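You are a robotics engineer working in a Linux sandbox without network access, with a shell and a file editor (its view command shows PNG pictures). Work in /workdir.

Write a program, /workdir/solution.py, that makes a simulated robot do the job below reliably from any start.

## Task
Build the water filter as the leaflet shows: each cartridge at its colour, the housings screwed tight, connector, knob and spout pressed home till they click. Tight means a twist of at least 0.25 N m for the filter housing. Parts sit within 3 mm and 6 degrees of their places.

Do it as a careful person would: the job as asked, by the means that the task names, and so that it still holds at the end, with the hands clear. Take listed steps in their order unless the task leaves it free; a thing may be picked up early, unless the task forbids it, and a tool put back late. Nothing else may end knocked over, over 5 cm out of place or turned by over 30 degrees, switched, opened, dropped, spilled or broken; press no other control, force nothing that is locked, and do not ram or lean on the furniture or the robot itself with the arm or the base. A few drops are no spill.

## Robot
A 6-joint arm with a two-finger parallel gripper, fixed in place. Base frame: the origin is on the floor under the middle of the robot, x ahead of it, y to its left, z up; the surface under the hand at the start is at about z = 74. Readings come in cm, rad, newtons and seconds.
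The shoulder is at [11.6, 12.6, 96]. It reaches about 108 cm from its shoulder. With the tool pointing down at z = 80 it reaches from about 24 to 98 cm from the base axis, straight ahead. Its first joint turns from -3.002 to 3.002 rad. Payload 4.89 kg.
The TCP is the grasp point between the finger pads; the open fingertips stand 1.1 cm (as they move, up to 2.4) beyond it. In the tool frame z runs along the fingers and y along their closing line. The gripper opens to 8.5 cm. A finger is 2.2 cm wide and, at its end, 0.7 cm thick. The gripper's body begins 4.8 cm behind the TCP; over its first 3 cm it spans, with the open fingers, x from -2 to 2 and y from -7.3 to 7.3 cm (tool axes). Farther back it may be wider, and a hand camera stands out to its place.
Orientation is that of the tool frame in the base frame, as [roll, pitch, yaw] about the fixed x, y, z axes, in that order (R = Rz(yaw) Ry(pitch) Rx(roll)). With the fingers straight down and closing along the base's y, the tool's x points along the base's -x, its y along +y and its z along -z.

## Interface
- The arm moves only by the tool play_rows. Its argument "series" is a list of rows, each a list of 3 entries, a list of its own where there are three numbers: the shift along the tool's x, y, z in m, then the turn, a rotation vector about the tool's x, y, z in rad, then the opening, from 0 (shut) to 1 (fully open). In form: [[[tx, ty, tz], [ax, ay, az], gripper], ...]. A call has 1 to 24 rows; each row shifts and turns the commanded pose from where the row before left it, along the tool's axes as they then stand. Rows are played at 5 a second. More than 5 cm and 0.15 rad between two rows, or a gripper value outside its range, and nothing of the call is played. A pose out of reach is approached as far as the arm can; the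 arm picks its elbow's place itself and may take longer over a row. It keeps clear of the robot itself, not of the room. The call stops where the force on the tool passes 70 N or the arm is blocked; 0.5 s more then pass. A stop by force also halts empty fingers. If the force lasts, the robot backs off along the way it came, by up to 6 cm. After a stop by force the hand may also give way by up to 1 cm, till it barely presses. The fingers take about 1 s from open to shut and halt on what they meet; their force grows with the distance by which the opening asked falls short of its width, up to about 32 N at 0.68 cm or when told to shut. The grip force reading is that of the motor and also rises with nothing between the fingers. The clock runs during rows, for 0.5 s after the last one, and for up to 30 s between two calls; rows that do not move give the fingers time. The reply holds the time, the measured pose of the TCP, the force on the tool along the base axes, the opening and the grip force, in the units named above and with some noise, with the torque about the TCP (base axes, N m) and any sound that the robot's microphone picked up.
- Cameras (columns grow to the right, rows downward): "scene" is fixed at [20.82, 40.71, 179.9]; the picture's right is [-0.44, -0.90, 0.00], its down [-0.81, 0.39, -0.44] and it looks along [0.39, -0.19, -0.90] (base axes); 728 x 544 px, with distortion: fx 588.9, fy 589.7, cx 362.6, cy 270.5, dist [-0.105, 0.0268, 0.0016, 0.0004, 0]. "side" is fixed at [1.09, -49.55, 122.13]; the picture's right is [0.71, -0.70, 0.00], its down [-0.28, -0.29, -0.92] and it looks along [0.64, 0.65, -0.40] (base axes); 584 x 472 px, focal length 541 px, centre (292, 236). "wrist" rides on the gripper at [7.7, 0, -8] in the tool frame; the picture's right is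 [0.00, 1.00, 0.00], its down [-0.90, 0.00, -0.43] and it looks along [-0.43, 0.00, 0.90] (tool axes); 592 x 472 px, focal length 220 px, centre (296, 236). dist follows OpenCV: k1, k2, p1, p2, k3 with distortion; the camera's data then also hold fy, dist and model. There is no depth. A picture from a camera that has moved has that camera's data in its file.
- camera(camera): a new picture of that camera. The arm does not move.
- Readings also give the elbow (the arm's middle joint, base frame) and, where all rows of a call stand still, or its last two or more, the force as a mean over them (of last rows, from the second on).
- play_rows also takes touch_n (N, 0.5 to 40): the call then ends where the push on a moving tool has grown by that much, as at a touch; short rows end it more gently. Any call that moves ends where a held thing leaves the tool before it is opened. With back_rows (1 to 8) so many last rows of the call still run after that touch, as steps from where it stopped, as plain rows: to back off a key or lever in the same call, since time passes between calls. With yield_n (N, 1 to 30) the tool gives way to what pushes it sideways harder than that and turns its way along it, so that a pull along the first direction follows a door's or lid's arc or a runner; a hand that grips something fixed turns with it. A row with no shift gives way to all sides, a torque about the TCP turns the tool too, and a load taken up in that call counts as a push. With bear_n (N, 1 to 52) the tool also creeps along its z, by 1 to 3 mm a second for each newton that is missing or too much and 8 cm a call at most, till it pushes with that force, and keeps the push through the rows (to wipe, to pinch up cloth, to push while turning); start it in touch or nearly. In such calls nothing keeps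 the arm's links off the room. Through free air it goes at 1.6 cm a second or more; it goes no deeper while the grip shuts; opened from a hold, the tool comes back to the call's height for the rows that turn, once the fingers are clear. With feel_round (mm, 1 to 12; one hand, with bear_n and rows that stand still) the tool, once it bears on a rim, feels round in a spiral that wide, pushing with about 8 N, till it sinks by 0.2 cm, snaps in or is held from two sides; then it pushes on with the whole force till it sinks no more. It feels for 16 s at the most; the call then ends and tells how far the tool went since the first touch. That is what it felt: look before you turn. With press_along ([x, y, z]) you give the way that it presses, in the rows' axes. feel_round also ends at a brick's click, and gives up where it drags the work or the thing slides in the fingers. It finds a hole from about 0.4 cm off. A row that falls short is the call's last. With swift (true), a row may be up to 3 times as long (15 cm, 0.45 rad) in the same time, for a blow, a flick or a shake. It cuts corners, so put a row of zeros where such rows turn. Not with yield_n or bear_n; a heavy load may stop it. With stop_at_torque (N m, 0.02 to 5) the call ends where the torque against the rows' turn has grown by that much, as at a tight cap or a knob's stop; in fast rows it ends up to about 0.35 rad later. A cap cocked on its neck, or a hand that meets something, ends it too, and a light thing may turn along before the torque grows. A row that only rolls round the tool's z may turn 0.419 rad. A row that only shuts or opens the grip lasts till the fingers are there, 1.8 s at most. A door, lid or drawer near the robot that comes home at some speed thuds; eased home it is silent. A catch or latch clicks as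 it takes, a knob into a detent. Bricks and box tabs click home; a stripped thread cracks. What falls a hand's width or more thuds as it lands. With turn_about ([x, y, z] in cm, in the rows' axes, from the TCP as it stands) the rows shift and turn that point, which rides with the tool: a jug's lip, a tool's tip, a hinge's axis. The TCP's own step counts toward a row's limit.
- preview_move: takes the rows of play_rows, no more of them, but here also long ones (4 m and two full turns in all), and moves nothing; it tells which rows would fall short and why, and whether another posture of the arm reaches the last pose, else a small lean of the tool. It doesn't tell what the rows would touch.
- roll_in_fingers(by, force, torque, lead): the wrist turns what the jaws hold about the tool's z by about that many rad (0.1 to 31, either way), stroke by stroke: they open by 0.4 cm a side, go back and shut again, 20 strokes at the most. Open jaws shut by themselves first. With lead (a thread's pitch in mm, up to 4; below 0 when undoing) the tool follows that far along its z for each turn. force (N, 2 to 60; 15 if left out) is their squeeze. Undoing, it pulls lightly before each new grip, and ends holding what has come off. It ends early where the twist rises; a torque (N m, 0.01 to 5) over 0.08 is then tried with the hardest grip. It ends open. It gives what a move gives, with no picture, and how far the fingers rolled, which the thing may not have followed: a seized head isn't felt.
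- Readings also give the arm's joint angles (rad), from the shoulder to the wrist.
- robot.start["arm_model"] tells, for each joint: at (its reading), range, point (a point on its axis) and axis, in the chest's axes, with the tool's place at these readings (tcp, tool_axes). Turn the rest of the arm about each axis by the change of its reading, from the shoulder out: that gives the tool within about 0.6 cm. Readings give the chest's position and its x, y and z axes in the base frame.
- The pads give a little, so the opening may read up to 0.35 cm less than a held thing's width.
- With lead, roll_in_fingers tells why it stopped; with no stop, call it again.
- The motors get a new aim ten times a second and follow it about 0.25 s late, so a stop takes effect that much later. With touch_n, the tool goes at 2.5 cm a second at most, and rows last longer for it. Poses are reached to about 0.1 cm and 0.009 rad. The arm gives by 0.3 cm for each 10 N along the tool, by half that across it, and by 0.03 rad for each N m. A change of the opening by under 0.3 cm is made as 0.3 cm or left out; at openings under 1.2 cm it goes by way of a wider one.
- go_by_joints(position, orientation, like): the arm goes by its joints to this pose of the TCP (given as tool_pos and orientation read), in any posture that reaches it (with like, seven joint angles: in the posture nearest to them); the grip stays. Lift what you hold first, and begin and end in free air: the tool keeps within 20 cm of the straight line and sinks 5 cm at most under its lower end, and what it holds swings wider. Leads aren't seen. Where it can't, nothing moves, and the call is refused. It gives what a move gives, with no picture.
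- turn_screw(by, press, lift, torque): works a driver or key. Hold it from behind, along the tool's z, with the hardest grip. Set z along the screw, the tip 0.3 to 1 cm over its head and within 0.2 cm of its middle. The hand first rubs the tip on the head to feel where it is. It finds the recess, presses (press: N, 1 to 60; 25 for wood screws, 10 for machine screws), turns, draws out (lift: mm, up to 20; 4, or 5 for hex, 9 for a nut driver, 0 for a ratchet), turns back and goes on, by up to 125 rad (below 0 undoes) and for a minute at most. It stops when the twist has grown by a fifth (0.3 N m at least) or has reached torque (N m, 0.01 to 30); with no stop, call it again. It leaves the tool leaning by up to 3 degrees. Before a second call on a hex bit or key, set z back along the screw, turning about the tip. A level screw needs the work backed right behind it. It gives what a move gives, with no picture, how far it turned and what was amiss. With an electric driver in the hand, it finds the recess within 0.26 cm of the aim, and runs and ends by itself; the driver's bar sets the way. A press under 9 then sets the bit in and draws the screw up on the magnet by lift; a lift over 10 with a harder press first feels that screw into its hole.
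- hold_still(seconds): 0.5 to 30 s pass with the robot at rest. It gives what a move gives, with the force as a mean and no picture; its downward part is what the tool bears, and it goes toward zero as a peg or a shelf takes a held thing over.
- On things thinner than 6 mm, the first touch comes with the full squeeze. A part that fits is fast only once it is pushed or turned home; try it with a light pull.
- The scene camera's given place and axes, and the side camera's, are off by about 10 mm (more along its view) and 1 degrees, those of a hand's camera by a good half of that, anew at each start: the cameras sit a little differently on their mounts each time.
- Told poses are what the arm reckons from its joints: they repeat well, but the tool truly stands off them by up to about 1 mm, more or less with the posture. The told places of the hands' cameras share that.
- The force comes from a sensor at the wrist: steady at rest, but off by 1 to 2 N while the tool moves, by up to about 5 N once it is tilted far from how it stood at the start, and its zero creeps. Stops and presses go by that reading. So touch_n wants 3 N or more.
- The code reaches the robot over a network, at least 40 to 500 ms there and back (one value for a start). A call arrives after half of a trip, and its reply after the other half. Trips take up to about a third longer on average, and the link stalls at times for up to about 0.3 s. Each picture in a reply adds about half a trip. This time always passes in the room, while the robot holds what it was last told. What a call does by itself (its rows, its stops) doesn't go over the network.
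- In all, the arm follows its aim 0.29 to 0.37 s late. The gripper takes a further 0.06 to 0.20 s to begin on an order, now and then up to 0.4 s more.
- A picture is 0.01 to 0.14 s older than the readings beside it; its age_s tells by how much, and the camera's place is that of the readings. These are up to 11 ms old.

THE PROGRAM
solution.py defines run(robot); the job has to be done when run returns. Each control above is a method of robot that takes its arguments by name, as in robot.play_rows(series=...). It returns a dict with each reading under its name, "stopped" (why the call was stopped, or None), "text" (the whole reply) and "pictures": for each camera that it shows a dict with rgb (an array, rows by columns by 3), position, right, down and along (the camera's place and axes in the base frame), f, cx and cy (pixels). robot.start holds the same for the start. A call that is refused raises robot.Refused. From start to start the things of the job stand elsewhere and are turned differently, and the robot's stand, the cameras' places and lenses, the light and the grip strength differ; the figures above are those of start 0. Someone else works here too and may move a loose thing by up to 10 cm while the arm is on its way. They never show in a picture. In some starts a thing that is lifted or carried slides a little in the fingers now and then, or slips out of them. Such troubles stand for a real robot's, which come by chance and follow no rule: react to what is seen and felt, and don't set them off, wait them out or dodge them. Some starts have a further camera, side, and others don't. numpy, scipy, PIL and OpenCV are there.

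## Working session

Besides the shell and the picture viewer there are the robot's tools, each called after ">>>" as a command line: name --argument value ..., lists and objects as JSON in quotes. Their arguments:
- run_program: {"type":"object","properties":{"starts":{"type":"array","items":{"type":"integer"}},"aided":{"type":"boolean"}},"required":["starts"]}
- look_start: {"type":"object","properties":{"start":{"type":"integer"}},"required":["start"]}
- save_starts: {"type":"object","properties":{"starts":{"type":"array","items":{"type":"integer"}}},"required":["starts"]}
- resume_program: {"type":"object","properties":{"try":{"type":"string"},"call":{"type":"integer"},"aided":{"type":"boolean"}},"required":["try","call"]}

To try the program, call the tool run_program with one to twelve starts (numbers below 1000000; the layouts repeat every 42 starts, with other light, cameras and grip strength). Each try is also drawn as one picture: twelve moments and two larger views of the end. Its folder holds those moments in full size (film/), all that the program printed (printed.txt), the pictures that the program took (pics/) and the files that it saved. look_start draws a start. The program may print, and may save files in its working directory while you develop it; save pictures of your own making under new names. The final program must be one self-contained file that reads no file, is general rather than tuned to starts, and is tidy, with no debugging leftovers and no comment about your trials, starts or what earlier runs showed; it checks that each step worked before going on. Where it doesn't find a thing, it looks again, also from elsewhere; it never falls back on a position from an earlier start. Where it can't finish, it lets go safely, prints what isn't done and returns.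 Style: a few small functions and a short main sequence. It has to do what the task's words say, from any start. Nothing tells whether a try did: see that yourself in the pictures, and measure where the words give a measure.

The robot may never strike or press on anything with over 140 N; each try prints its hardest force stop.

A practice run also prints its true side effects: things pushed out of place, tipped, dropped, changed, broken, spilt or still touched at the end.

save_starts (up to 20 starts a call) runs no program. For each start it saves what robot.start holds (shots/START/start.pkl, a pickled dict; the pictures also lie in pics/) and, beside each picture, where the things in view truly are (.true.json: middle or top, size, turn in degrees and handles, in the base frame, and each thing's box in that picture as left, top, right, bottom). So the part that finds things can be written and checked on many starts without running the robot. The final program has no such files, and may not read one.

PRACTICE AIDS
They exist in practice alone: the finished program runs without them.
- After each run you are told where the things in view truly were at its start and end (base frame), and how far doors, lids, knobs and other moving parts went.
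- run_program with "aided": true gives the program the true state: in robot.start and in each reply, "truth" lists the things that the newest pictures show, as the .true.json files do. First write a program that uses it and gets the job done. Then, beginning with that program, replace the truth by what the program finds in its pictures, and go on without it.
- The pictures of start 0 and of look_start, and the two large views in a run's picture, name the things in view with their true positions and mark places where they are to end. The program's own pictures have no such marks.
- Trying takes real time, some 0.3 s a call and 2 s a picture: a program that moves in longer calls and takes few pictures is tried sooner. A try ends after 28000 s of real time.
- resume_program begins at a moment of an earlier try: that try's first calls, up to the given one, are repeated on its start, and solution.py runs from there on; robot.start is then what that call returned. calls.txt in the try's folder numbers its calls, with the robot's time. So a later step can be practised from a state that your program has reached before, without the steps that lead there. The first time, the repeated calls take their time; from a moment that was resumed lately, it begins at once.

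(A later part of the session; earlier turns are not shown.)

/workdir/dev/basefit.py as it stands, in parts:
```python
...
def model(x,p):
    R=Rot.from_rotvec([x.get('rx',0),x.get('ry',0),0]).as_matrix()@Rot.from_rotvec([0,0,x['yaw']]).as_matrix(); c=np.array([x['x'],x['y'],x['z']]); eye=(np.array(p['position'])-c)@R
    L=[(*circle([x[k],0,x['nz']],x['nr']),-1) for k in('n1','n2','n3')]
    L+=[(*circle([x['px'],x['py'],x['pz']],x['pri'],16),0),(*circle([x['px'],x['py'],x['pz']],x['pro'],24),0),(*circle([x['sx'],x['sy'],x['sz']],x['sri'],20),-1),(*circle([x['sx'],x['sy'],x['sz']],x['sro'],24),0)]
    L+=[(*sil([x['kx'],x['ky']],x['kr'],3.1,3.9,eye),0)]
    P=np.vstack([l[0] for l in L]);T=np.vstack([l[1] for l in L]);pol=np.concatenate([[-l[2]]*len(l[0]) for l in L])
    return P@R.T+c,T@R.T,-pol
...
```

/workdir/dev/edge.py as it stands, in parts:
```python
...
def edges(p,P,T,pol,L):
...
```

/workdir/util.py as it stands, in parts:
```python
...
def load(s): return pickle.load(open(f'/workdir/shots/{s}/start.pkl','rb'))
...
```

View /workdir/pics/a.png

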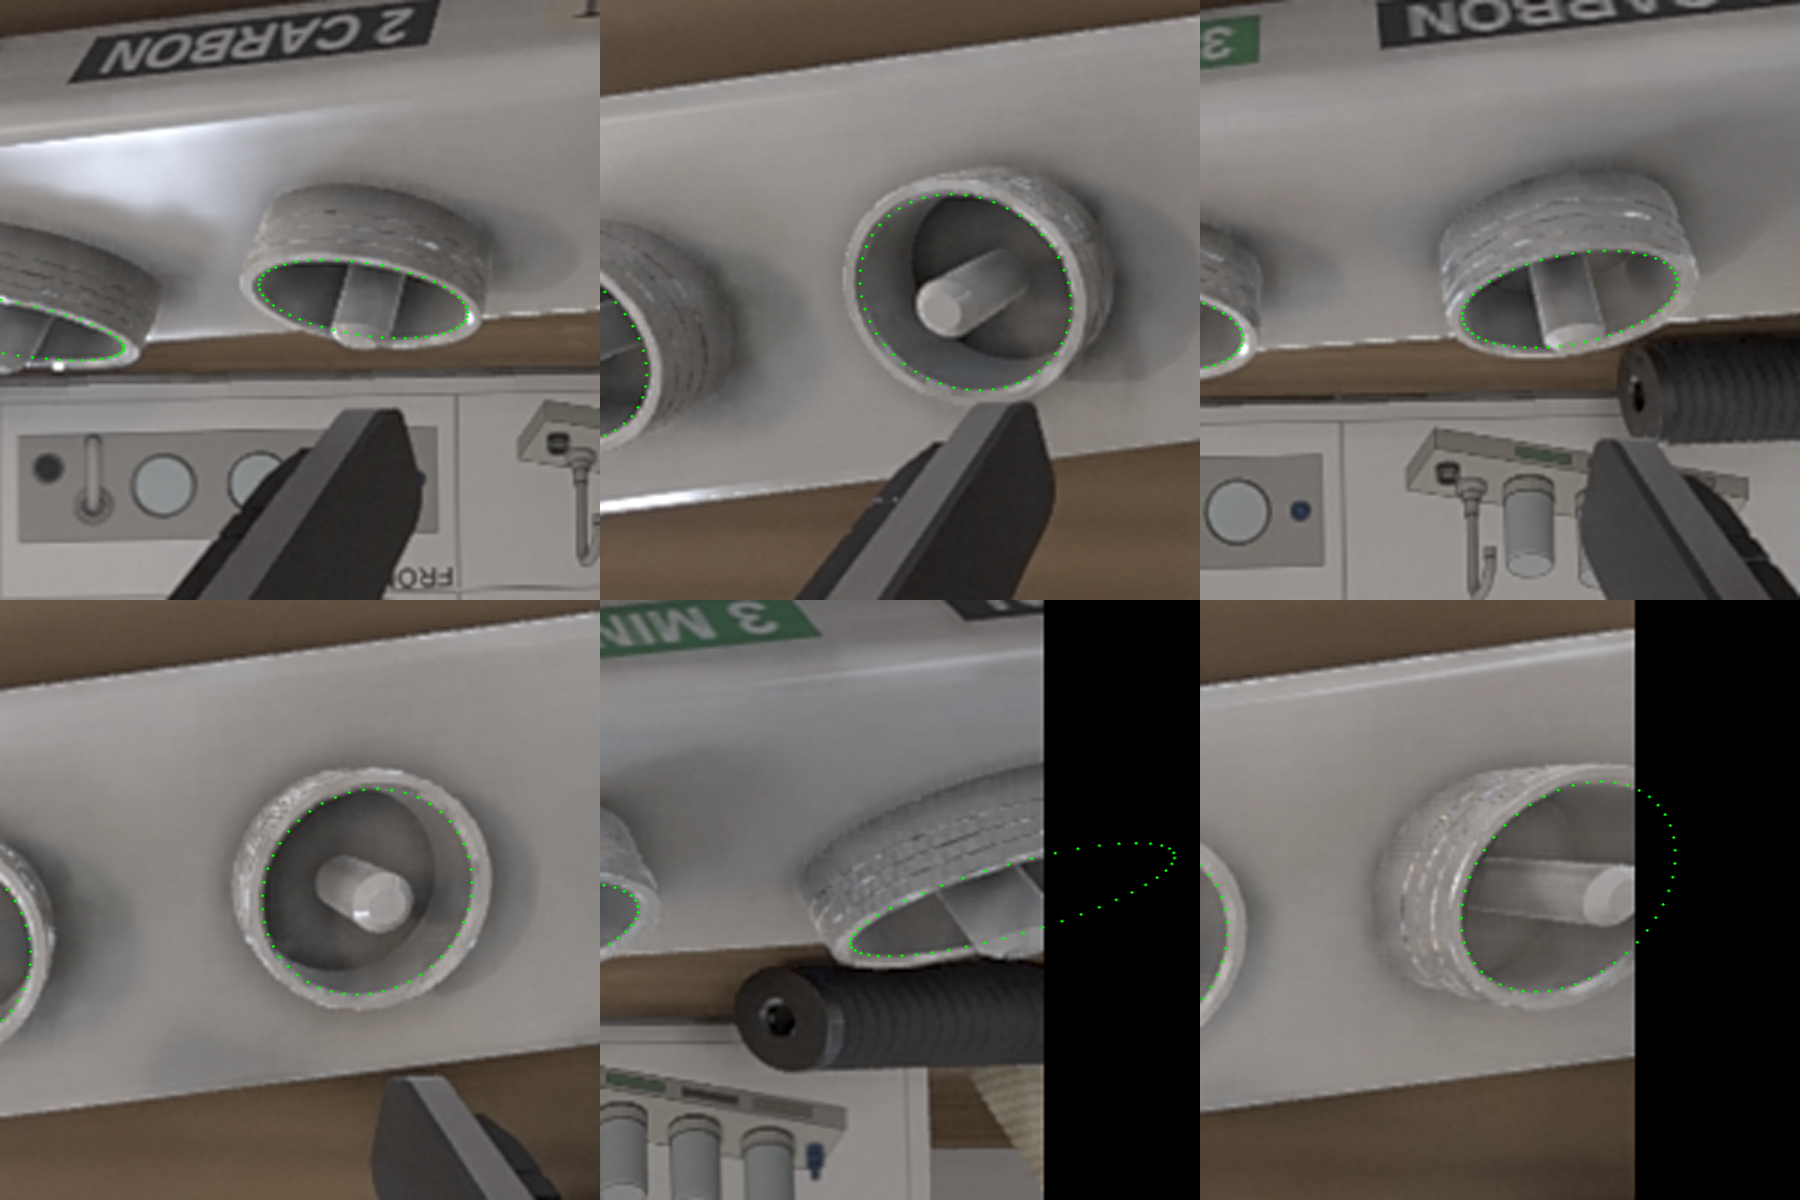

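```bash
cd /workdir; df -h . | tail -1
mkdir -p dev/src; cat > dev/src/10_geometry.py <<'E'
"""Builds the water filter: seals, cartridges, caps, housings, knob, connector, collar, spout.

Lengths are in cm, angles in rad and forces in N. A pose is a 4 x 4 matrix in the robot's base frame.
"""
import cv2
import numpy as np
from scipy import ndimage
from scipy.spatial.transform import Rotation

X, Y, Z = np.eye(3)
TABLE = 74.0
BOARD = 1.0


class Setback(Exception):
    """A step went wrong in a way that another attempt may mend."""


# ---------------------------------------------------------------- geometry

def unit(v):
    return v / (np.linalg.norm(v, axis=-1, keepdims=True) + 1e-12)


def turn(vector):
    return Rotation.from_rotvec(vector).as_matrix()


def turn_vector(rotation):
    return Rotation.from_matrix(rotation).as_rotvec()


def heading(angle):
    return np.array([np.cos(angle), np.sin(angle), 0.0])


def bearing(v):
    return np.arctan2(v[1], v[0])


def angle_between(a, b):
    return np.arccos(np.clip(unit(a) @ unit(b), -1, 1))


def pose(place=(0, 0, 0), rotation=np.eye(3)):
    matrix = np.eye(4)
    matrix[:3, :3], matrix[:3, 3] = rotation, place
    return matrix


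def inverse(frame):
    return pose(-frame[:3, 3] @ frame[:3, :3], frame[:3, :3].T)


def apply(frame, points):
    return np.asarray(points) @ frame[:3, :3].T + frame[:3, 3]


def shifted(frame, shift):
    return pose(frame[:3, 3] + shift, frame[:3, :3])


def swing(a, b):
    """The smallest rotation that takes direction a to direction b."""
    normal = np.cross(a, b)
    if np.linalg.norm(normal) < 1e-6:
        normal = np.cross(a, [0.6, 0.8, 0.01])
    return turn(unit(normal) * angle_between(a, b))


def along(place, axis):
    return pose(place, swing(Z, axis))


def between(a, b, share):
    rotation = a[:3, :3] @ turn(share * turn_vector(a[:3, :3].T @ b[:3, :3]))
    return pose(a[:3, 3] + share * (b[:3, 3] - a[:3, 3]), rotation)


def hand_down(yaw, lean=0.0):
    """Tool axes with the fingers down, the camera facing the bearing yaw and the fingers leaning that way."""
    return turn(yaw * Z) @ turn(-lean * Y) @ np.diag([-1.0, 1.0, -1.0])
E
cat > dev/src/20_arm.py <<'E'


# ---------------------------------------------------------------- the arm

FULL_OPENING = 8.5
CAMERA = np.array([7.7, 0.0, -8.0])
CAMERA_AXIS = np.array([-0.433, 0.0, 0.9015])


def tip_depth(opening):
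    """How far the fingertips stand beyond the TCP."""
    return np.sqrt(5.75 ** 2 - (opening / 2 - 0.57) ** 2) - 3.3


class Arm:
    """Plays poses as rows and keeps the latest readings."""

    def __init__(self, robot):
        self.robot = robot
        self.asked = FULL_OPENING
        self.read(robot.start)

    def read(self, reply):
        self.reply = reply
        self.pose = pose(reply["tool_pos"], Rotation.from_euler("xyz", reply["orientation"]).as_matrix())
        self.opening = reply["opening"]
        self.force = np.array(reply["contact_force"])
        return reply

    def rows(self, poses, step, swivel):
        rows, last = [], self.pose
        for goal in poses:
            change = inverse(last) @ goal
            count = int(max(np.linalg.norm(change[:3, 3]) / step, np.linalg.norm(turn_vector(change[:3, :3])) / swivel)) + 1
            for k in range(count):
                row = inverse(between(last, goal, k / count)) @ between(last, goal, (k + 1) / count)
                rows.append(self.row(row[:3, 3], turn_vector(row[:3, :3])))
            last = goal
        return rows

    def row(self, shift=(0, 0, 0), rotation=(0, 0, 0)):
        return [[float(v) / 100 for v in shift], [float(v) for v in rotation], float(np.clip(self.asked / FULL_OPENING, 0, 1))]

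    def play(self, rows, **options):
        for k in range(0, len(rows), 24):
            if self.read(self.robot.play_rows(series=rows[k:k + 24], **options))["stopped"]:
                break
        return self.reply

    def move(self, *poses, step=4.5, swivel=0.14, **options):
        return self.play(self.rows(poses, step, swivel) + [self.row()], **options)

    def shift(self, shift, **options):
        return self.move(shifted(self.pose, np.asarray(shift, float)), **options)

    def grip(self, opening):
        self.asked = opening
        return self.play([self.row()])
E
cat > dev/src/30_vision.py <<'E'


# ---------------------------------------------------------------- pictures and outline fitting

def gripper_links(opening):
    """The gripper's links on the +y side as (y0, z0, y1, z1, radius, half width in x), in the tool frame."""
    y, tip = opening / 2, tip_depth(opening)
    swung = np.arcsin((y - 0.57) / 5.75)
    knuckle = (3.06 + 3.18 * np.cos(0.57 - swung), -8.35 + 3.18 * np.sin(0.57 - swung))
    return [(y + 0.37, tip - 0.37, y + 0.37, tip - 3.75, 0.37, 1.1),
            (y + 0.7, tip - 2.6, y + 2.55, tip - 5.1, 0.55, 1.4),
            (y + 2.55, tip - 5.1, *knuckle, 0.6, 1.4),
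            (*knuckle, 3.06, -8.35, 0.6, 1.4),
            (y + 0.75, tip - 4.45, 1.32, -7.75, 0.6, 1.95)]


def link_corners(opening):
    for y0, z0, y1, z1, radius, width in gripper_links(opening):
        way = unit(np.array([0, y1 - y0, z1 - z0])) * radius
        across = np.cross(X, way)
        ends = [np.array([0, y0, z0]) - way, np.array([0, y1, z1]) + way]
        corners = np.array([end + a * across + b * width * X for end in ends for a in (1, -1) for b in (1, -1)])
        yield corners
        yield corners * [1, -1, 1]


class View:
    """A picture with its camera. The tool pose and the opening are given for the hand's camera."""

    def __init__(self, picture, mount=np.eye(4), tool=None, opening=0.0):
        self.focal = np.array([picture["f"], picture.get("fy", picture["f"])])
        self.centre = np.array([picture["cx"], picture["cy"]]) - 0.5
        self.rgb = np.ascontiguousarray(picture["rgb"])
        if "dist" in picture:
            matrix = np.array([[self.focal[0], 0, self.centre[0]], [0, self.focal[1], self.centre[1]], [0, 0, 1]])
            self.rgb = cv2.undistort(self.rgb, matrix, np.array(picture["dist"], float))
        self.image = cv2.GaussianBlur(np.sqrt(self.rgb.astype(np.float32) / 255), (0, 0), 0.6)
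        axes = Rotation.from_matrix(np.array([picture["right"], picture["down"], picture["along"]]).T).as_matrix()
        self.told, self.tool, self.opening = pose(picture["position"], axes), tool, opening
        self.remount(mount)

    def remount(self, mount):
        self.pose = self.told @ mount
        self.eye = self.pose[:3, 3]
        self.free = np.ones(self.rgb.shape[:2], np.uint8)
        if self.tool is not None:
            for corners in link_corners(self.opening):
                hull = cv2.convexHull(self.project(apply(self.tool, corners)).clip(-3000, 3000).astype(np.int32))
                cv2.fillConvexPoly(self.free, hull, 0)
            self.free = cv2.erode(self.free, np.ones((7, 7), np.uint8))

    def project(self, points):
        local = (points - self.eye) @ self.pose[:3, :3]
        return local[..., :2] / np.maximum(local[..., 2:], 0.3) * self.focal + self.centre

    def shows(self, points):
        """Which points lie in the picture and not behind the fingers."""
        pixels, size = self.project(points), np.array(self.rgb.shape[1::-1])
        inside = ((pixels > 3) & (pixels < size - 4)).all(-1)
        column, row = np.moveaxis(pixels.clip(0, size - 1).astype(int), -1, 0)
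        clear = self.free[row, column] > 0
        if self.tool is not None:
            clear |= np.abs(apply(inverse(self.tool), points)[..., 1]) < self.opening / 2 - 0.1
        return inside & clear


def sample(image, pixels, method=cv2.INTER_LINEAR):
    """The image's values at an array of pixels of any shape."""
    flat = pixels.reshape(-1, 2).astype(np.float32)
    count = len(flat)
    flat = np.resize(flat, (count // 1024 + 1, 1024, 2)) if count else np.zeros((1, 1, 2), np.float32)
    values = cv2.remap(image, flat, None, method, borderMode=cv2.BORDER_REPLICATE)
    return values.reshape(-1, *image.shape[2:])[:count].reshape(*pixels.shape[:-1], *image.shape[2:])


def circle(centre, radius, count):
    """Points of a level circle and their outward directions."""
    angles = (np.arange(count) + 0.5) * 2 * np.pi / count
    outward = np.c_[np.cos(angles), np.sin(angles), np.zeros(count)]
    return np.asarray(centre) + radius * outward, outward


def find_edges(view, points, tangents, outward, polarity, reach):
    """For each outline point: the normal in the picture, the offset along it to the best edge, and its strength."""
    pixels = view.project(points)
    way = unit(view.project(points + 0.01 * tangents) - pixels)
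    normal = way[:, ::-1] * [1, -1]
    normal *= np.where(((view.project(points + 0.01 * outward) - pixels) * normal).sum(1) < 0, -1, 1)[:, None]
    steps = np.arange(-reach - 0.75, reach + 0.76, 0.25)
    lines = pixels[:, None] + steps[:, None] * normal[:, None]
    colours = sum(sample(view.image, lines + k * way[:, None], cv2.INTER_CUBIC) for k in (-1, 0, 1)) / 3
    slope, steps = colours[:, 4:] - colours[:, :-4], steps[2:-2]
    strength = np.linalg.norm(slope, axis=2) * (slope.sum(2) * polarity[:, None] >= 0)
    peaks = (strength[:, 1:-1] >= strength[:, :-2]) & (strength[:, 1:-1] > strength[:, 2:])
    merit = peaks * np.sqrt(strength[:, 1:-1]) * np.exp(-0.7 * (steps[1:-1] / reach) ** 2)
    best, index = merit.argmax(1) + 1, np.arange(len(points))
    before, peak, after = (strength[index, best + k] for k in (-1, 0, 1))
    offset = steps[best] + np.clip(0.125 * (before - after) / (before - 2 * peak + after - 1e-9), -0.25, 0.25)
    return normal, offset, peak * (merit.max(1) > 0)


def edge_equations(shape, frame, view, reach):
    """Offsets to the outline's edges in pixels, their weights, and their slopes for moves of thing and camera."""
    points, tangents, outward, polarity = shape.outline(apply(inverse(frame), view.eye))
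    seen = view.shows(apply(frame, points))
    points, rotation = apply(frame, points[seen]), frame[:3, :3]
    normal, offset, strength = find_edges(view, points, tangents[seen] @ rotation.T, outward[seen] @ rotation.T, polarity[seen], reach)
    local = apply(inverse(view.pose), points)
    slope = normal * view.focal / local[:, 2:]
    slope = np.c_[slope, -(slope * local[:, :2]).sum(1) / local[:, 2]]
    moved = slope @ view.pose[:3, :3].T
    slopes = np.c_[moved, np.cross(points - frame[:3, 3], moved), -slope, -np.cross(local, slope)]
    return offset, np.clip((strength - 0.008) / 0.04, 0, 1), slopes


def fit(shape, frame, views, slack, reaches=(5, 4, 3, 2, 1.5, 1.5), mount=None):
    """Moves a shape until its outline lies on the pictures' edges.

    slack tells how far it may shift and turn about the base axes, as six standard deviations or as a covariance.
    With a mount, the hand camera's place is fitted too. Returns the pose, the share of the outline that lies on
    edges, and the mount.
    """
    stiffness = np.diag(np.r_[np.zeros(6), [1.0] * 3, [2500.0] * 3] * (1 if mount is not None else 1e12))
    stiffness[:6, :6] = np.linalg.inv(slack if np.ndim(slack) == 2 else np.diag(np.square(slack)))
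    total, match = np.zeros(12), 0.0
    for reach in reaches:
        offset, weight, slopes = map(np.concatenate, zip(*(edge_equations(shape, frame, view, reach) for view in views)))
        if len(offset) < 12:
            return frame, 0.0, mount
        change = np.zeros(12)
        for scale in np.array([1, 0.5, 0.3, 0.3]) * reach:
            trust = 0.5 * weight / (1 + ((offset - slopes @ change) / scale) ** 2) ** 2
            change = np.linalg.solve(slopes.T @ (slopes * trust[:, None]) + stiffness, slopes.T @ (trust * offset) - stiffness @ total)
        total += change
        match = np.mean(weight * (np.abs(offset - slopes @ change) < 0.9))
        frame = pose(frame[:3, 3] + change[:3], turn(change[3:6]) @ frame[:3, :3])
        if mount is not None:
            mount = mount @ pose(change[6:9], turn(change[9:]))
            for view in views:
                view.remount(mount)
    return frame, match, mount


# ---------------------------------------------------------------- the shapes

DECK = 2.8
NECKS = [np.array([x, 0.0, DECK]) for x in (-11.2, -2.7, 5.8)]
PORT = np.array([-16.65, 0.0, 4.0])
SOCKET = np.array([12.0, 1.6, 5.0])
STEM = np.array([16.0, -1.8, 4.2])
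NECK_HEIGHT = 1.6


class Rims:
    """The base's round rims, as (centre, radius, number of points, whether it is brighter outside)."""

    def __init__(self, rims):
        points, outward = (np.vstack(v) for v in zip(*(circle(*rim[:3]) for rim in rims)))
        self.edges = points, np.cross(Z, outward), outward, np.concatenate([[rim[3]] * rim[2] for rim in rims])

    def outline(self, eye):
        return self.edges


NECK_RIMS = [(neck + NECK_HEIGHT * Z, 2.02, 48, 1) for neck in NECKS]
SMALL_RIMS = [(PORT, 0.5, 14, 1), (PORT, 0.9, 20, 0), (SOCKET, 0.6, 20, 1)]
E
cat > dev/exp_common.py <<'E'

LOG=open('log.txt','w')
def log(*a):
    print(*[np.round(x,2) if isinstance(x,(np.ndarray,float)) else x for x in a],file=LOG,flush=True)
class Job:
    def __init__(s,robot):
        s.robot=robot; s.arm=Arm(robot); s.mount=np.eye(4); s.things=robot.start.get('truth'); s.n=0; s.off=np.zeros(3)
    def snap(s,tag=''):
        r=s.arm.read(s.robot.camera(camera='wrist')); v=View(r['pictures']['wrist'],s.mount,s.arm.pose,s.arm.opening)
        import pickle; s.n+=1
        p=dict(r['pictures']['wrist']); p['rgb']=cv2.imencode('.png',p['rgb'])[1]
        pickle.dump(dict(pic=p,mount=s.mount,tool=s.arm.pose,opening=s.arm.opening,truth=r.get('truth'),tag=tag,off=s.off),open(f'v{s.n:03d}_{tag}.pkl','wb'))
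        return v
    def look(s,target,R,dist,tag=''):
        s.arm.move(pose(target-R@(CAMERA+dist*CAMERA_AXIS),R)); return s.snap(tag)
    def true(s,name,near=None):
        L=[t for t in s.arm.reply.get('truth',[]) if name in t['name']] or [t for t in s.things if name in t['name']]
        if near is not None: L.sort(key=lambda t:np.linalg.norm(np.array(t['centre'])-near))
        return L
    def say(s,tag,name=None):
        r=s.arm.reply; extra=[l for l in r['text'].split('\n') if not l.startswith(('t:','tool_pos','orient','contact','wrist_t','opening','gripper_f','joint','elbow','chest'))]
        t=''
        if name:
            L=[t for t in r.get('truth',[]) if name in t['name']]; L.sort(key=lambda t:np.linalg.norm(np.array(t['centre'])[:2]-s.arm.pose[:2,3]))
            if L: t=(np.round(apply(inverse(s.base),np.array(L[0]['centre'])+s.off),2).tolist(),L[0]['yaw'],L[0]['tilt'],L[0]['size'])
        log(tag,r['t'],'tcp',apply(inverse(s.base),s.arm.pose[:3,3]),'F',r['contact_force'],'T',r['wrist_torque'],'w',r['opening'],r['gripper_force'],t,extra or '')
    def calibrate(s):
        t=s.true('base')[0]; base=pose([*t['centre'][:2],TABLE],turn(np.radians(t['yaw'])*Z)); s.yaw=np.radians(t['yaw']+90)
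        s.arm.shift([0,0,max(0,104-s.arm.pose[2,3])])
        c=apply(base,[-2,0,4]); V=[]
        for yaw,lean,d in [(0,-.3,33),(-1.57,-.3,25),(0,0.25,25),(0,-.4,21),(1.57,-.3,25)]:
            V.append(s.look(c,hand_down(s.yaw+yaw,lean),d,'cal'))
        sl=[1,1,.15,.003,.003,.05]; shape=Rims(NECK_RIMS)
        f,m,s.mount=fit(shape,base,V,sl,(12,12,9,7,5,4,3),np.eye(4))
        s.base,m,s.mount=fit(Rims(NECK_RIMS+SMALL_RIMS),f,V,sl,(3,2,1.5,1.5),s.mount)
        s.off=s.base[:3,3]-base[:3,3]; log('cal',m,s.mount[:3,3],np.degrees(turn_vector(s.mount[:3,:3])),'off',s.off)
        s.arm.move(pose(apply(s.base,[0,-3,22]),hand_down(s.yaw)))
    def over(s,p,yaw=None,z=95,lean=0):
        a=s.arm; R=hand_down(s.yaw if yaw is None else yaw,lean); up=shifted(a.pose,Z*max(0,z-a.pose[2,3]))
        a.move(up,pose([p[0],p[1],z],R),pose(p,R)); a.move(pose(p,R))
E
cat > dev/mk.sh <<'E'
#!/bin/bash
cd /workdir; cat dev/src/[123]*.py dev/exp_common.py $1 > solution.py; python3 -c "import ast;ast.parse(open('solution.py').read())"
E
chmod +x dev/mk.sh; cat > dev/e1.py <<'E'
def run(robot):
    j=Job(robot); a=j.arm; j.calibrate()
    # dead band
    for k in range(16):
        a.play([a.row((0,0.03*(1 if k<8 else -1),0))]); log('db',a.reply['tool_pos'],a.reply['orientation'],a.reply['joint angles'])
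    seals=sorted([np.array(t['centre'])+j.off for t in j.things if 'seal' in t['name']],key=lambda c:c[1])
    for i,(c,w) in enumerate(zip(seals,(5.4,5.2,4.9))):
        a.grip(6.8)
        j.over(c+Z*6,z=90); j.snap('seal')
        j.over(c+Z*(tip_depth(5.5)-0.45),z=80); j.say('at','seal'); j.snap('seal')
        a.grip(w); j.say('grip %s'%w,'seal'); j.snap('sealgrip')
        a.shift(Z*3); j.say('lift','seal'); j.snap('sealheld')
        n=apply(j.base,NECKS[i])
        j.over(n+Z*(tip_depth(5.5)-0.45+3.0),z=88); j.say('over','seal'); j.snap('sealover')
        a.shift(-Z*2.6,step=0.4,touch_n=4); j.say('down','seal'); j.snap('sealdown')
        a.grip(6.5); j.say('open','seal')
        a.shift(Z*5); j.say('up','seal'); j.snap('sealdone')
E
dev/mk.sh dev/e1.py
```

```text
/dev/vda        252G  1.7G   80G   3% /
```

>>> run_program --starts '[31]' --aided true

```text
start 31: the program crashed; ended at 5 s after 3 calls; force stops 0; side effects: none; picture: runs/007_start31/film.png
truly, at the start (base frame, cm): filter base middle [59.3, 13.8, 76.6], turned -97.0 degrees; housing seal middle [53.0, 53.5, 75.9], turned -90.0 degrees; sediment cartridge middle [71.8, 45.8, 79.2], turned -86.0 degrees; end cap middle [67.9, 52.3, 75.6], turned -126.0 degrees; housing seal middle [53.0, 46.5, 75.9], turned -90.0 degrees; carbon cartridge middle [69.0, 39.5, 79.2], turned -90.0 degrees; end cap middle [61.0, 46.5, 75.6], turned -90.0 degrees; housing seal middle [53.0, 39.5, 75.9], turned -90.0 degrees; mineral cartridge middle [73.7, 62.1, 78.2], turned -13.0 degrees; end cap middle [82.7, 47.3, 74.6], turned -164.0 degrees; spout collar middle [80.2, -19.2, 74.6], turned -50.0 degrees; filter housing middle [69.0, -11.7, 79.9], turned -90.0 degrees;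 filter housing middle [69.0, -19.5, 79.9], turned -90.0 degrees; filter housing middle [69.0, -27.3, 79.9], turned -90.0 degrees; hose connector middle [43.5, -7.6, 74.9], turned -39.0 degrees; filter spout middle [56.3, -27.5, 82.9], turned -90.0 degrees
truly, at the end (base frame, cm): filter base middle [59.3, 13.8, 76.6], turned -97.0 degrees; housing seal middle [53.0, 53.5, 75.9], turned -90.0 degrees; sediment cartridge middle [71.8, 45.8, 79.2], turned -86.0 degrees; end cap middle [67.9, 52.3, 75.6], turned -126.0 degrees; housing seal middle [53.0, 46.5, 75.9], turned -90.0 degrees; carbon cartridge middle [69.0, 39.5, 79.2], turned -90.0 degrees; end cap middle [61.0, 46.5, 75.6], turned -90.0 degrees; housing seal middle [53.0, 39.5, 75.9], turned -90.0 degrees; mineral cartridge middle [73.7, 62.1, 78.2], turned -13.0 degrees; end cap middle [82.7, 47.3, 74.6], turned -164.0 degrees; spout collar middle [80.2, -19.2, 74.6], turned -50.0 degrees; filter housing middle [69.0, -11.7, 79.9], turned -90.0 degrees; filter housing middle [69.0, -19.5, 79.9], turned -90.0 degrees; filter housing middle [69.0, -27.3, 79.9], turned -90.0 degrees; hose connector middle [43.5, -7.6, 74.9], turned -39.0 degrees; filter spout middle [56.3, -27.5, 82.9], turned -90.0 degrees
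Traceback (most recent call last):
  File "solution.py", line 348, in run
    j=Job(robot); a=j.arm; j.calibrate()
                           ~~~~~~~~~~~^^
  File "solution.py", line 338, in calibrate
    V.append(s.look(c,hand_down(s.yaw+yaw,lean),d,'cal'))
             ~~~~~~^^^^^^^^^^^^^^^^^^^^^^^^^^^^^^^^^^^^^
  File "solution.py", line 321, in look
    s.arm.move(pose(target-R@(CAMERA+dist*CAMERA_AXIS),R)); return s.snap(tag)
                                                                   ~~~~~~^^^^^
  File "solution.py", line 315, in snap
    r=s.arm.read(s.robot.camera(camera='wrist')); v=View(r['pictures']['wrist'],s.mount,s.arm.pose,s.arm.opening)
  File "solution.py", line 107, in read
    self.pose = pose(reply["tool_pos"], Rotation.from_euler("xyz", reply["orientation"]).as_matrix())
                     ~~~~~^^^^^^^^^^^^
KeyError: 'tool_pos'
```

```bash
cd /workdir; D=$(ls -d runs/* | tail -1); echo $D; ls $D | head -50 | tr '\n' ' '; cat $(find $D -name log.txt)
```

```text
runs/007_start31
calls.txt film film.png log.txt pics printed.txt solution.py 
```

```bash
cd /workdir; python3 - <<'E'
s=open('dev/exp_common.py').read()
s=s.replace("r=s.arm.read(s.robot.camera(camera='wrist')); v=View(r['pictures']['wrist'],s.mount,s.arm.pose,s.arm.opening)","r=s.robot.camera(camera='wrist'); tool=View(r['pictures']['wrist']).told@s.c2t; v=View(r['pictures']['wrist'],s.mount,tool,s.arm.opening)")
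s=s.replace("tool=s.arm.pose,","tool=tool,").replace("s.off=np.zeros(3)","s.off=np.zeros(3); s.c2t=inverse(View(robot.start['pictures']['wrist']).told)@s.arm.pose")
open('dev/exp_common.py','w').write(s)
E
dev/mk.sh dev/e1.py; cat > last.sh <<'E'
#!/bin/bash
cd /workdir; N=$(ls runs | tail -1 | cut -d_ -f1); for D in runs/${N}_*; do echo "== $D"; cat $D/log.txt; done
E
chmod +x last.sh
```

```text
(no output)
```

>>> run_program --starts '[31]' --aided true

```text
start 31: the program ran to its end; ended at 129 s after 85 calls; force stops 0; side effects: none; picture: runs/008_start31/film.png
truly, at the start (base frame, cm): filter base middle [59.3, 13.8, 76.6], turned -97.0 degrees; housing seal middle [53.0, 53.5, 75.9], turned -90.0 degrees; sediment cartridge middle [71.8, 45.8, 79.2], turned -86.0 degrees; end cap middle [67.9, 52.3, 75.6], turned -126.0 degrees; housing seal middle [53.0, 46.5, 75.9], turned -90.0 degrees; carbon cartridge middle [69.0, 39.5, 79.2], turned -90.0 degrees; end cap middle [61.0, 46.5, 75.6], turned -90.0 degrees; housing seal middle [53.0, 39.5, 75.9], turned -90.0 degrees; mineral cartridge middle [73.7, 62.1, 78.2], turned -13.0 degrees; end cap middle [82.7, 47.3, 74.6], turned -164.0 degrees; spout collar middle [80.2, -19.2, 74.6], turned -50.0 degrees; filter housing middle [69.0, -11.7, 79.9], turned -90.0 degrees; filter housing middle [69.0, -19.5, 79.9], turned -90.0 degrees; filter housing middle [69.0, -27.3, 79.9], turned -90.0 degrees; hose connector middle [43.5, -7.6, 74.9], turned -39.0 degrees; filter spout middle [56.3, -27.5, 82.9], turned -90.0 degrees
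truly, at the end (base frame, cm): filter base middle [59.3, 13.8, 76.6], turned -97.0 degrees; housing seal middle [52.9, 53.2, 75.9], turned -91.0 degrees; sediment cartridge middle [71.8, 45.8, 79.2], turned -86.0 degrees; end cap middle [67.9, 52.3, 75.6], turned -126.0 degrees; housing seal middle [53.0, 46.1, 75.9], turned -90.0 degrees; carbon cartridge middle [69.0, 39.5, 79.2], turned -90.0 degrees; end cap middle [61.0, 46.5, 75.6], turned -90.0 degrees; housing seal middle [52.9, 39.3, 75.9], turned -91.0 degrees; mineral cartridge middle [73.7, 62.1, 78.2], turned -13.0 degrees; end cap middle [82.7, 47.3, 74.6], turned -164.0 degrees; spout collar middle [80.2, -19.2, 74.6], turned -50.0 degrees; filter housing middle [69.0, -11.7, 79.9], turned -90.0 degrees; filter housing middle [69.0, -19.5, 79.9], turned -90.0 degrees; filter housing middle [69.0, -27.3, 79.9], turned -90.0 degrees; hose connector middle [43.5, -7.6, 74.9], turned -39.0 degrees; filter spout middle [56.3, -27.5, 82.9], turned -90.0 degrees
```

```bash
/workdir/last.sh
```

```text
== runs/008_start31
cal 0.967565 [ 0.56 -0.26 -0.04] [-0.35 -0.12 -0.26] off [-0.04 -0.19 -0.05]
db [56.29, 13.94, 95.92] [-3.141, -0.002, 3.018] [0.01, 0.133, 0.0, 1.915, 2.046, 1.569, 0.134]
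db [56.29, 13.94, 95.92] [-3.141, -0.002, 3.018] [0.01, 0.133, 0.0, 1.915, 2.046, 1.569, 0.134]
db [56.31, 14.04, 95.92] [-3.141, -0.002, 3.018] [0.012, 0.134, 0.0, 1.913, 2.046, 1.569, 0.136]
db [56.31, 14.04, 95.92] [-3.141, -0.002, 3.018] [0.012, 0.134, 0.0, 1.913, 2.046, 1.569, 0.136]
db [56.31, 14.04, 95.92] [-3.141, -0.002, 3.018] [0.012, 0.134, 0.0, 1.913, 2.046, 1.569, 0.136]
db [56.31, 14.04, 95.92] [-3.141, -0.002, 3.018] [0.012, 0.134, 0.0, 1.913, 2.046, 1.569, 0.136]
db [56.34, 14.15, 95.93] [-3.141, -0.002, 3.018] [0.014, 0.136, 0.0, 1.911, 2.046, 1.569, 0.138]
db [56.34, 14.15, 95.93] [-3.141, -0.002, 3.018] [0.014, 0.136, 0.0, 1.911, 2.046, 1.569, 0.138]
db [56.35, 14.15, 95.93] [-3.141, -0.002, 3.018] [0.014, 0.136, 0.0, 1.911, 2.046, 1.569, 0.138]
db [56.34, 14.15, 95.93] [-3.141, -0.002, 3.018] [0.014, 0.136, 0.0, 1.911, 2.046, 1.569, 0.138]
db [56.3, 14.07, 95.91] [3.14, -0.002, 3.018] [0.012, 0.134, 0.0, 1.913, 2.046, 1.569, 0.136]
db [56.3, 14.07, 95.91] [-3.141, -0.002, 3.018] [0.012, 0.134, 0.0, 1.913, 2.046, 1.569, 0.136]
db [56.3, 14.07, 95.91] [-3.141, -0.002, 3.018] [0.012, 0.134, 0.0, 1.913, 2.046, 1.569, 0.136]
db [56.3, 14.07, 95.91] [-3.141, -0.002, 3.018] [0.012, 0.134, 0.0, 1.913, 2.046, 1.569, 0.136]
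db [56.27, 13.96, 95.92] [3.14, -0.002, 3.018] [0.01, 0.133, 0.0, 1.915, 2.046, 1.569, 0.134]
db [56.27, 13.96, 95.92] [-3.141, -0.002, 3.018] [0.01, 0.133, 0.0, 1.915, 2.046, 1.569, 0.134]
at 53.8 tcp [-24.86  -9.1    3.57] F [0.0, -0.2, 0.4] T [0.01, -0.02, 0.02] w 6.84 0.1 ([-24.83, -9.14, 1.93], -90.0, 0, [5.5, 5.5, 0.4]) 
grip 5.4 56.3 tcp [-24.79  -9.1    3.84] F [-1.2, 0.1, 8.0] T [-0.09, -0.01, 0.02] w 5.25 2.5 ([-24.63, -9.12, 1.93], -91.0, 0, [5.5, 5.5, 0.4]) ['mean force: [-0.93, 0.01, 5.46]']
lift 58.2 tcp [-24.81  -9.22   6.48] F [0.0, 0.6, -0.1] T [-0.09, 0.0, 0.0] w 5.12 0.1 ([-24.61, -9.32, 1.93], -91.0, 0, [5.5, 5.5, 0.4]) ['stopped in row 2: the held thing left the tool; the commanded pose is now the measured one']
over 63.0 tcp [-1.116e+01  1.000e-02  7.360e+00] F [-0.1, 0.2, 0.5] T [-0.04, -0.02, 0.01] w 5.49 0.0 ([-24.61, -9.32, 1.93], -91.0, 0, [5.5, 5.5, 0.4]) 
down 66.4 tcp [-11.21   0.08   4.87] F [-0.2, 0.1, 0.7] T [-0.01, -0.02, 0.03] w 5.49 0.3 ([-24.61, -9.32, 1.93], -91.0, 0, [5.5, 5.5, 0.4]) ["stopped in row 8: the force on the tool changed by as much as was asked; the commanded pose now lies on the row's line, as far along as the tool got"]
open 68.4 tcp [-11.2    0.08   4.88] F [0.0, 0.0, 0.5] T [-0.02, 0.0, 0.02] w 6.55 0.2 ([-24.61, -9.32, 1.93], -91.0, 0, [5.5, 5.5, 0.4]) ['mean force: [-0.09, 0.18, 0.45]']
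up 70.1 tcp [-11.18   0.03   9.9 ] F [0.0, -0.4, 0.1] T [0.07, 0.0, 0.01] w 6.55 0.0 ([-24.61, -9.32, 1.93], -91.0, 0, [5.5, 5.5, 0.4]) 
at 81.0 tcp [-31.86  -9.89   3.5 ] F [-0.3, -0.3, 0.2] T [0.05, -0.04, 0.02] w 6.89 0.1 ([-31.79, -9.92, 1.94], -90.0, 0, [5.5, 5.5, 0.4]) 
grip 5.2 83.3 tcp [-31.87  -9.88   3.82] F [-1.4, -0.5, 7.3] T [-0.04, -0.02, 0.05] w 5.25 2.4 ([-31.69, -9.91, 1.94], -90.0, 0, [5.5, 5.5, 0.4]) ['mean force: [-1.07, -0.4, 5.37]']
lift 85.4 tcp [-31.83  -9.9    6.54] F [-0.1, 0.0, 0.1] T [-0.02, -0.03, 0.0] w 5.15 0.0 ([-31.69, -9.91, 1.94], -90.0, 0, [5.5, 5.5, 0.4]) 
over 90.9 tcp [-2.65 -0.03  7.4 ] F [0.0, 0.4, 0.6] T [-0.07, -0.01, 0.02] w 5.15 0.0 ([-24.62, -9.22, 1.93], -91.0, 0, [5.5, 5.5, 0.4]) 
down 94.4 tcp [-2.65 -0.    4.92] F [0.3, 0.3, 0.5] T [-0.06, 0.02, 0.01] w 5.15 0.1 ([-24.62, -9.22, 1.93], -91.0, 0, [5.5, 5.5, 0.4]) ["stopped in row 8: the force on the tool changed by as much as was asked; the commanded pose now lies on the row's line, as far along as the tool got"]
open 96.6 tcp [-2.65 -0.01  4.92] F [0.2, 0.3, 0.3] T [-0.06, 0.03, 0.02] w 6.55 0.1 ([-24.62, -9.22, 1.93], -91.0, 0, [5.5, 5.5, 0.4]) ['mean force: [0.13, 0.31, 0.45]']
up 98.2 tcp [-2.64 -0.06  9.89] F [-0.3, 0.0, -0.3] T [-0.01, -0.04, 0.0] w 6.55 0.0 ([-24.62, -9.22, 1.93], -91.0, 0, [5.5, 5.5, 0.4]) 
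at 109.9 tcp [-38.74 -10.7    3.54] F [-0.1, 0.2, 0.5] T [-0.03, -0.02, 0.03] w 6.89 0.2 ([-38.74, -10.71, 1.95], -90.0, 0, [5.5, 5.5, 0.4]) 
grip 4.9 112.3 tcp [-38.8  -10.67   3.91] F [-0.9, -0.6, 7.6] T [-0.06, 0.02, -0.01] w 4.99 3.0 ([-38.63, -10.8, 1.95], -91.0, 0, [5.5, 5.5, 0.4]) ['mean force: [-0.58, -0.36, 5.32]']
lift 114.4 tcp [-38.74 -10.71   6.51] F [0.4, 0.1, -0.1] T [0.0, 0.06, 0.0] w 4.89 0.0 ([-38.43, -10.77, 1.95], -91.0, 0, [5.5, 5.5, 0.4]) 
over 120.7 tcp [5.74 0.03 7.38] F [-0.2, 0.1, 0.8] T [-0.02, -0.03, 0.02] w 4.89 0.0 ([-24.62, -9.22, 1.93], -91.0, 0, [5.5, 5.5, 0.4]) 
down 124.0 tcp [ 5.78 -0.02  4.96] F [-0.6, 0.5, 0.8] T [-0.06, -0.07, 0.02] w 4.89 0.4 ([-24.62, -9.22, 1.93], -91.0, 0, [5.5, 5.5, 0.4]) ["stopped in row 8: the force on the tool changed by as much as was asked; the commanded pose now lies on the row's line, as far along as the tool got"]
open 126.3 tcp [ 5.78 -0.02  4.96] F [-0.2, 0.4, 0.5] T [-0.06, -0.03, 0.02] w 6.47 0.0 ([-24.62, -9.22, 1.93], -91.0, 0, [5.5, 5.5, 0.4]) ['mean force: [-0.4, 0.44, 0.46]']
up 127.9 tcp [ 5.82 -0.01  9.95] F [-0.3, 0.2, -0.6] T [-0.05, -0.05, 0.0] w 6.47 0.2 ([-24.62, -9.22, 1.93], -91.0, 0, [5.5, 5.5, 0.4]) 
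```

```bash
cd /workdir; cat > vs.py <<'E'
import sys,cv2,numpy as np,pickle
# usage: vs.py out cols scale crop files...
out,cols,sc,crop=sys.argv[1],int(sys.argv[2]),float(sys.argv[3]),sys.argv[4]
ims=[]
for f in sys.argv[5:]:
    im=cv2.imdecode(pickle.load(open(f,'rb'))['pic']['rgb'],1)[:,:,::-1]
    if crop!='-':
        x0,y0,x1,y1=map(int,crop.split(',')); im=im[y0:y1,x0:x1]
    im=(255*(im/255.)**.75).astype('u1')
    im=cv2.resize(im,None,fx=sc,fy=sc,interpolation=cv2.INTER_CUBIC if sc>1 else cv2.INTER_AREA)
    cv2.putText(im,f.split('/')[-1][:-4],(4,14),0,0.5,(0,255,255),1); ims.append(im)
while len(ims)%cols: ims.append(ims[0]*0)
cv2.imwrite(out,np.vstack([np.hstack(ims[i:i+cols]) for i in range(0,len(ims),cols)]))
E
D=runs/008_start31; python3 vs.py pics/a.png 3 2.2 176,180,416,360 $D/v00[6789]* $D/v01[01]*
```

```text
(no output)
```

View /workdir/pics/a.png

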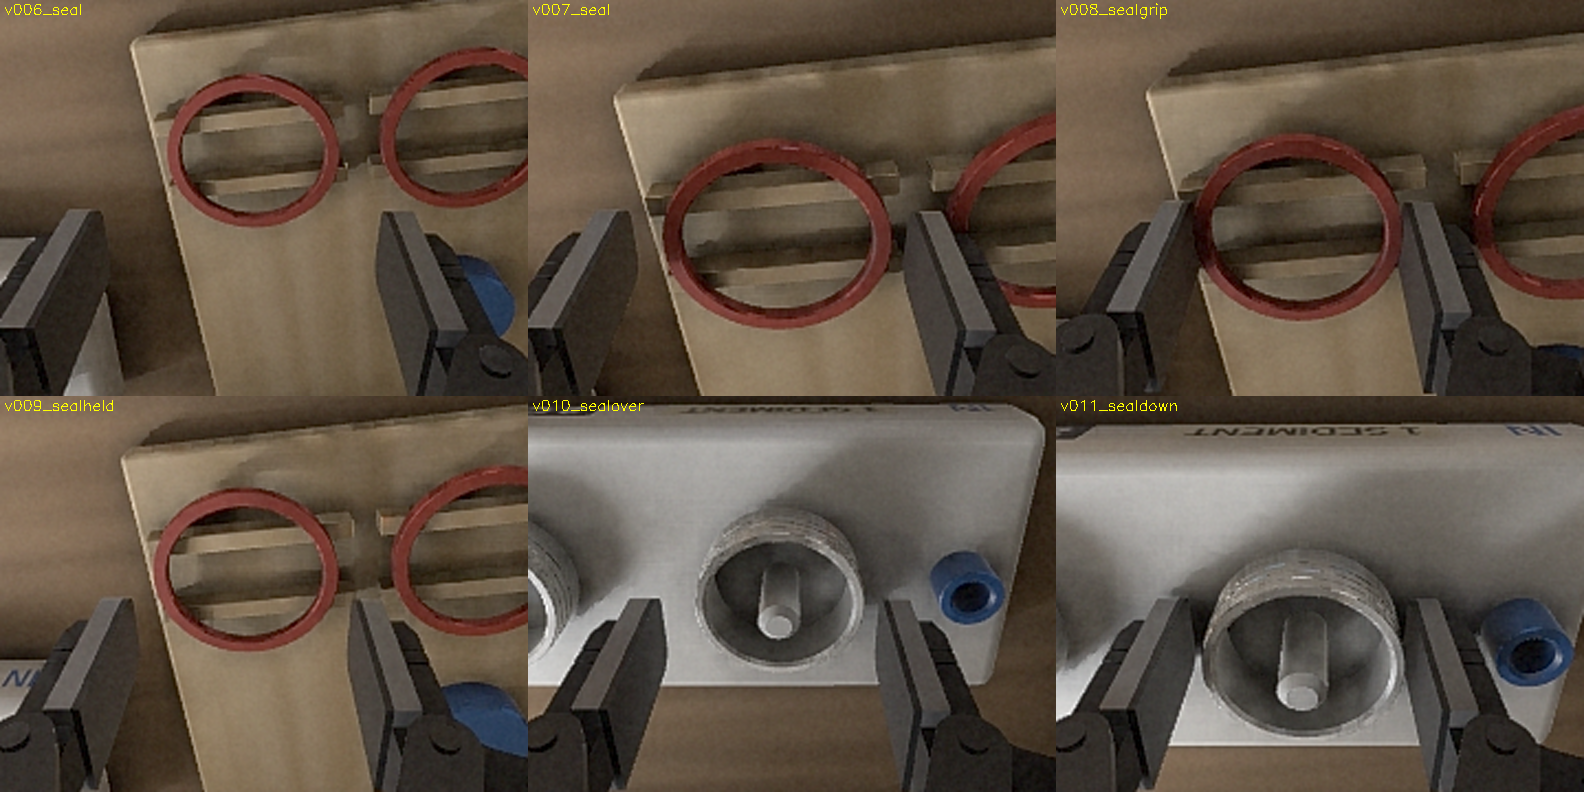

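```bash
cd /workdir; sed -i 's/^LOG=open/np.set_printoptions(suppress=True)\nLOG=open/' dev/exp_common.py; cat > dev/e2.py <<'E'
def run(robot):
    j=Job(robot); a=j.arm; j.calibrate()
    seals=sorted([np.array(t['centre'])+j.off for t in j.things if 'seal' in t['name']],key=lambda c:c[1])
    for i,(c,w) in enumerate(zip(seals,(5.35,5.2,4.9))):
        a.grip(6.8)
        j.over(c+Z*(tip_depth(5.5)-0.6),yaw=np.pi/2,z=90); j.say('at','seal'); j.snap('seal')
        a.grip(w); j.say('grip %s'%w,'seal'); j.snap('sealgrip')
        a.shift(Z*3); j.say('lift','seal'); j.snap('sealheld')
        n=apply(j.base,NECKS[i])
        j.over(n+Z*(tip_depth(5.5)-0.6+3.0),z=88,yaw=np.pi/2); j.say('over','seal'); j.snap('sealover')
        a.shift(-Z*2.4,step=0.4,touch_n=4); j.say('down','seal'); j.snap('sealdown')
        a.grip(6.5); j.say('open','seal')
        a.shift(Z*5); j.say('up','seal'); j.snap('sealdone')
    for i,name in enumerate(('sediment','carbon','mineral')):
        c=np.array([t for t in j.things if name in t['name']][0]['centre'])+j.off
        a.grip(5.5); yaw=np.pi/2
        j.over(c+Z*10,yaw,z=95); j.snap(name)
        j.over(c+Z*3.5,yaw,z=80); a.grip(0); j.say('grip',name)
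        n=apply(j.base,NECKS[i])
        j.over(n+Z*(7.75+3.2),yaw,z=95); j.say('over',name); j.snap(name+'held')
        a.shift(-Z*3.6,step=0.4,touch_n=6); j.say('down',name)
        a.grip(5.5); a.shift(Z*6); j.say('up',name); j.snap(name+'done')
    caps=[np.array(t['centre'])+j.off for t in j.things if 'cap' in t['name']]
    for i,c in enumerate(caps):
        a.grip(6); yaw=0
        j.over(c+Z*8,yaw,z=97); j.snap('cap')
        j.over(c+Z*(tip_depth(4.4)-0.4),yaw,z=80); a.grip(0); j.say('grip','cap')
        n=apply(j.base,NECKS[i])
        j.over(n+Z*(8.5+tip_depth(4.4)+0.6),yaw,z=97); j.say('over','cap'); j.snap('capheld')
        a.shift(-Z*2.2,step=0.3,touch_n=(6,12,25)[i]); j.say('down','cap')
        a.grip(6); a.shift(Z*4); j.say('up','cap'); j.snap('capdone')
    hs=[np.array(t['centre'])+j.off for t in j.things if 'filter housing' in t['name']]
    for i,c in enumerate(hs):
        a.grip(7); yaw=np.pi/2
        j.over(c+Z*12,yaw,z=104); j.snap('housing')
        j.over(c+Z*4.0,yaw,z=80); a.grip(0); j.say('grip','filter housing')
        n=apply(j.base,NECKS[i])
        a.shift(Z*12)
        j.over(n+Z*(8.9+10),yaw,z=100); j.say('over','filter housing'); j.snap('housingheld')
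        a.shift(-Z*10,step=0.5,touch_n=6); j.say('down','filter housing'); j.snap('housingdown')
        if i==0:
            for k in range(4):
                a.read(robot.roll_in_fingers(by=6,force=25,torque=0.4,lead=3)); j.say('roll','filter housing')
        else:
            for k in range(4):
                for q in range(4):
                    a.play([a.row(rotation=(0,0,0.25))]*4,bear_n=8,stop_at_torque=0.4); j.say('turn','filter housing')
                    if a.reply['stopped']: break
                if a.reply['stopped']: break
                a.grip(6.5); a.play([a.row(rotation=(0,0,-0.4))]*10); a.grip(0)
        a.grip(7); a.shift(Z*8); j.say('up','filter housing'); j.snap('housingdone'); a.move(pose(a.pose[:3,3],hand_down(0)))
    t=np.array([t for t in j.things if 'spout' in t['name'] and 'collar' not in t['name']][0]['centre'])+j.off
    a.shift(Z*6)
    for yaw,lean,d,dz in [(0,0,30,0),(-1.3,0.3,22,2),(-1.57,0.5,20,-2),(-1.57,0.5,17,5),(-1.57,0.5,18,-6),(-0.7,0.4,22,0),(0,0.5,22,0),(-1.57,-0.3,18,6)]:
        j.look(t+Z*dz,hand_down(yaw,lean),d,'spout')
    a.shift(Z*5)
E
dev/mk.sh dev/e2.py
```

```text
(no output)
```

>>> run_program --starts '[31]' --aided true

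```text
start 31: the program ran to its end; ended at 449 s after 245 calls; force stops 0; side effects: none; picture: runs/009_start31/film.png
truly, at the start (base frame, cm): filter base middle [59.3, 13.8, 76.6], turned -97.0 degrees; housing seal middle [53.0, 53.5, 75.9], turned -90.0 degrees; sediment cartridge middle [71.8, 45.8, 79.2], turned -86.0 degrees; end cap middle [67.9, 52.3, 75.6], turned -126.0 degrees; housing seal middle [53.0, 46.5, 75.9], turned -90.0 degrees; carbon cartridge middle [69.0, 39.5, 79.2], turned -90.0 degrees; end cap middle [61.0, 46.5, 75.6], turned -90.0 degrees; housing seal middle [53.0, 39.5, 75.9], turned -90.0 degrees; mineral cartridge middle [73.7, 62.1, 78.2], turned -13.0 degrees; end cap middle [82.7, 47.3, 74.6], turned -164.0 degrees; spout collar middle [80.2, -19.2, 74.6], turned -50.0 degrees; filter housing middle [69.0, -11.7, 79.9], turned -90.0 degrees; filter housing middle [69.0, -19.5, 79.9], turned -90.0 degrees; filter housing middle [69.0, -27.3, 79.9], turned -90.0 degrees; hose connector middle [43.5, -7.6, 74.9], turned -39.0 degrees; filter spout middle [56.3, -27.5, 82.9], turned -90.0 degrees
truly, at the end (base frame, cm): filter base middle [53.9, 4.0, 76.6], turned -83.0 degrees; housing seal middle [52.9, 53.6, 75.9], turned -90.0 degrees; sediment cartridge middle [52.6, 15.1, 81.0], turned -177.0 degrees; end cap middle [60.6, 24.7, 74.6], turned -128.0 degrees; housing seal middle [52.9, 46.4, 75.9], turned -90.0 degrees; carbon cartridge middle [53.6, 6.7, 81.0], turned -40.0 degrees; end cap middle [68.4, 23.2, 74.6], turned -86.0 degrees; housing seal middle [52.9, 39.5, 75.9], turned -90.0 degrees; mineral cartridge middle [72.0, 16.5, 75.8], turned -140.0 degrees; end cap middle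 [71.4, 10.5, 74.6], turned 23.0 degrees; spout collar middle [80.2, -19.2, 74.6], turned -50.0 degrees; filter housing middle [65.2, 0.9, 76.7], turned -125.0 degrees; filter housing middle [58.0, 3.9, 81.7], turned 87.0 degrees; filter housing middle [69.3, -33.8, 79.9], turned -88.0 degrees; hose connector middle [43.5, -7.6, 74.9], turned -39.0 degrees; filter spout middle [56.5, -34.5, 82.8], turned -99.0 degrees
```

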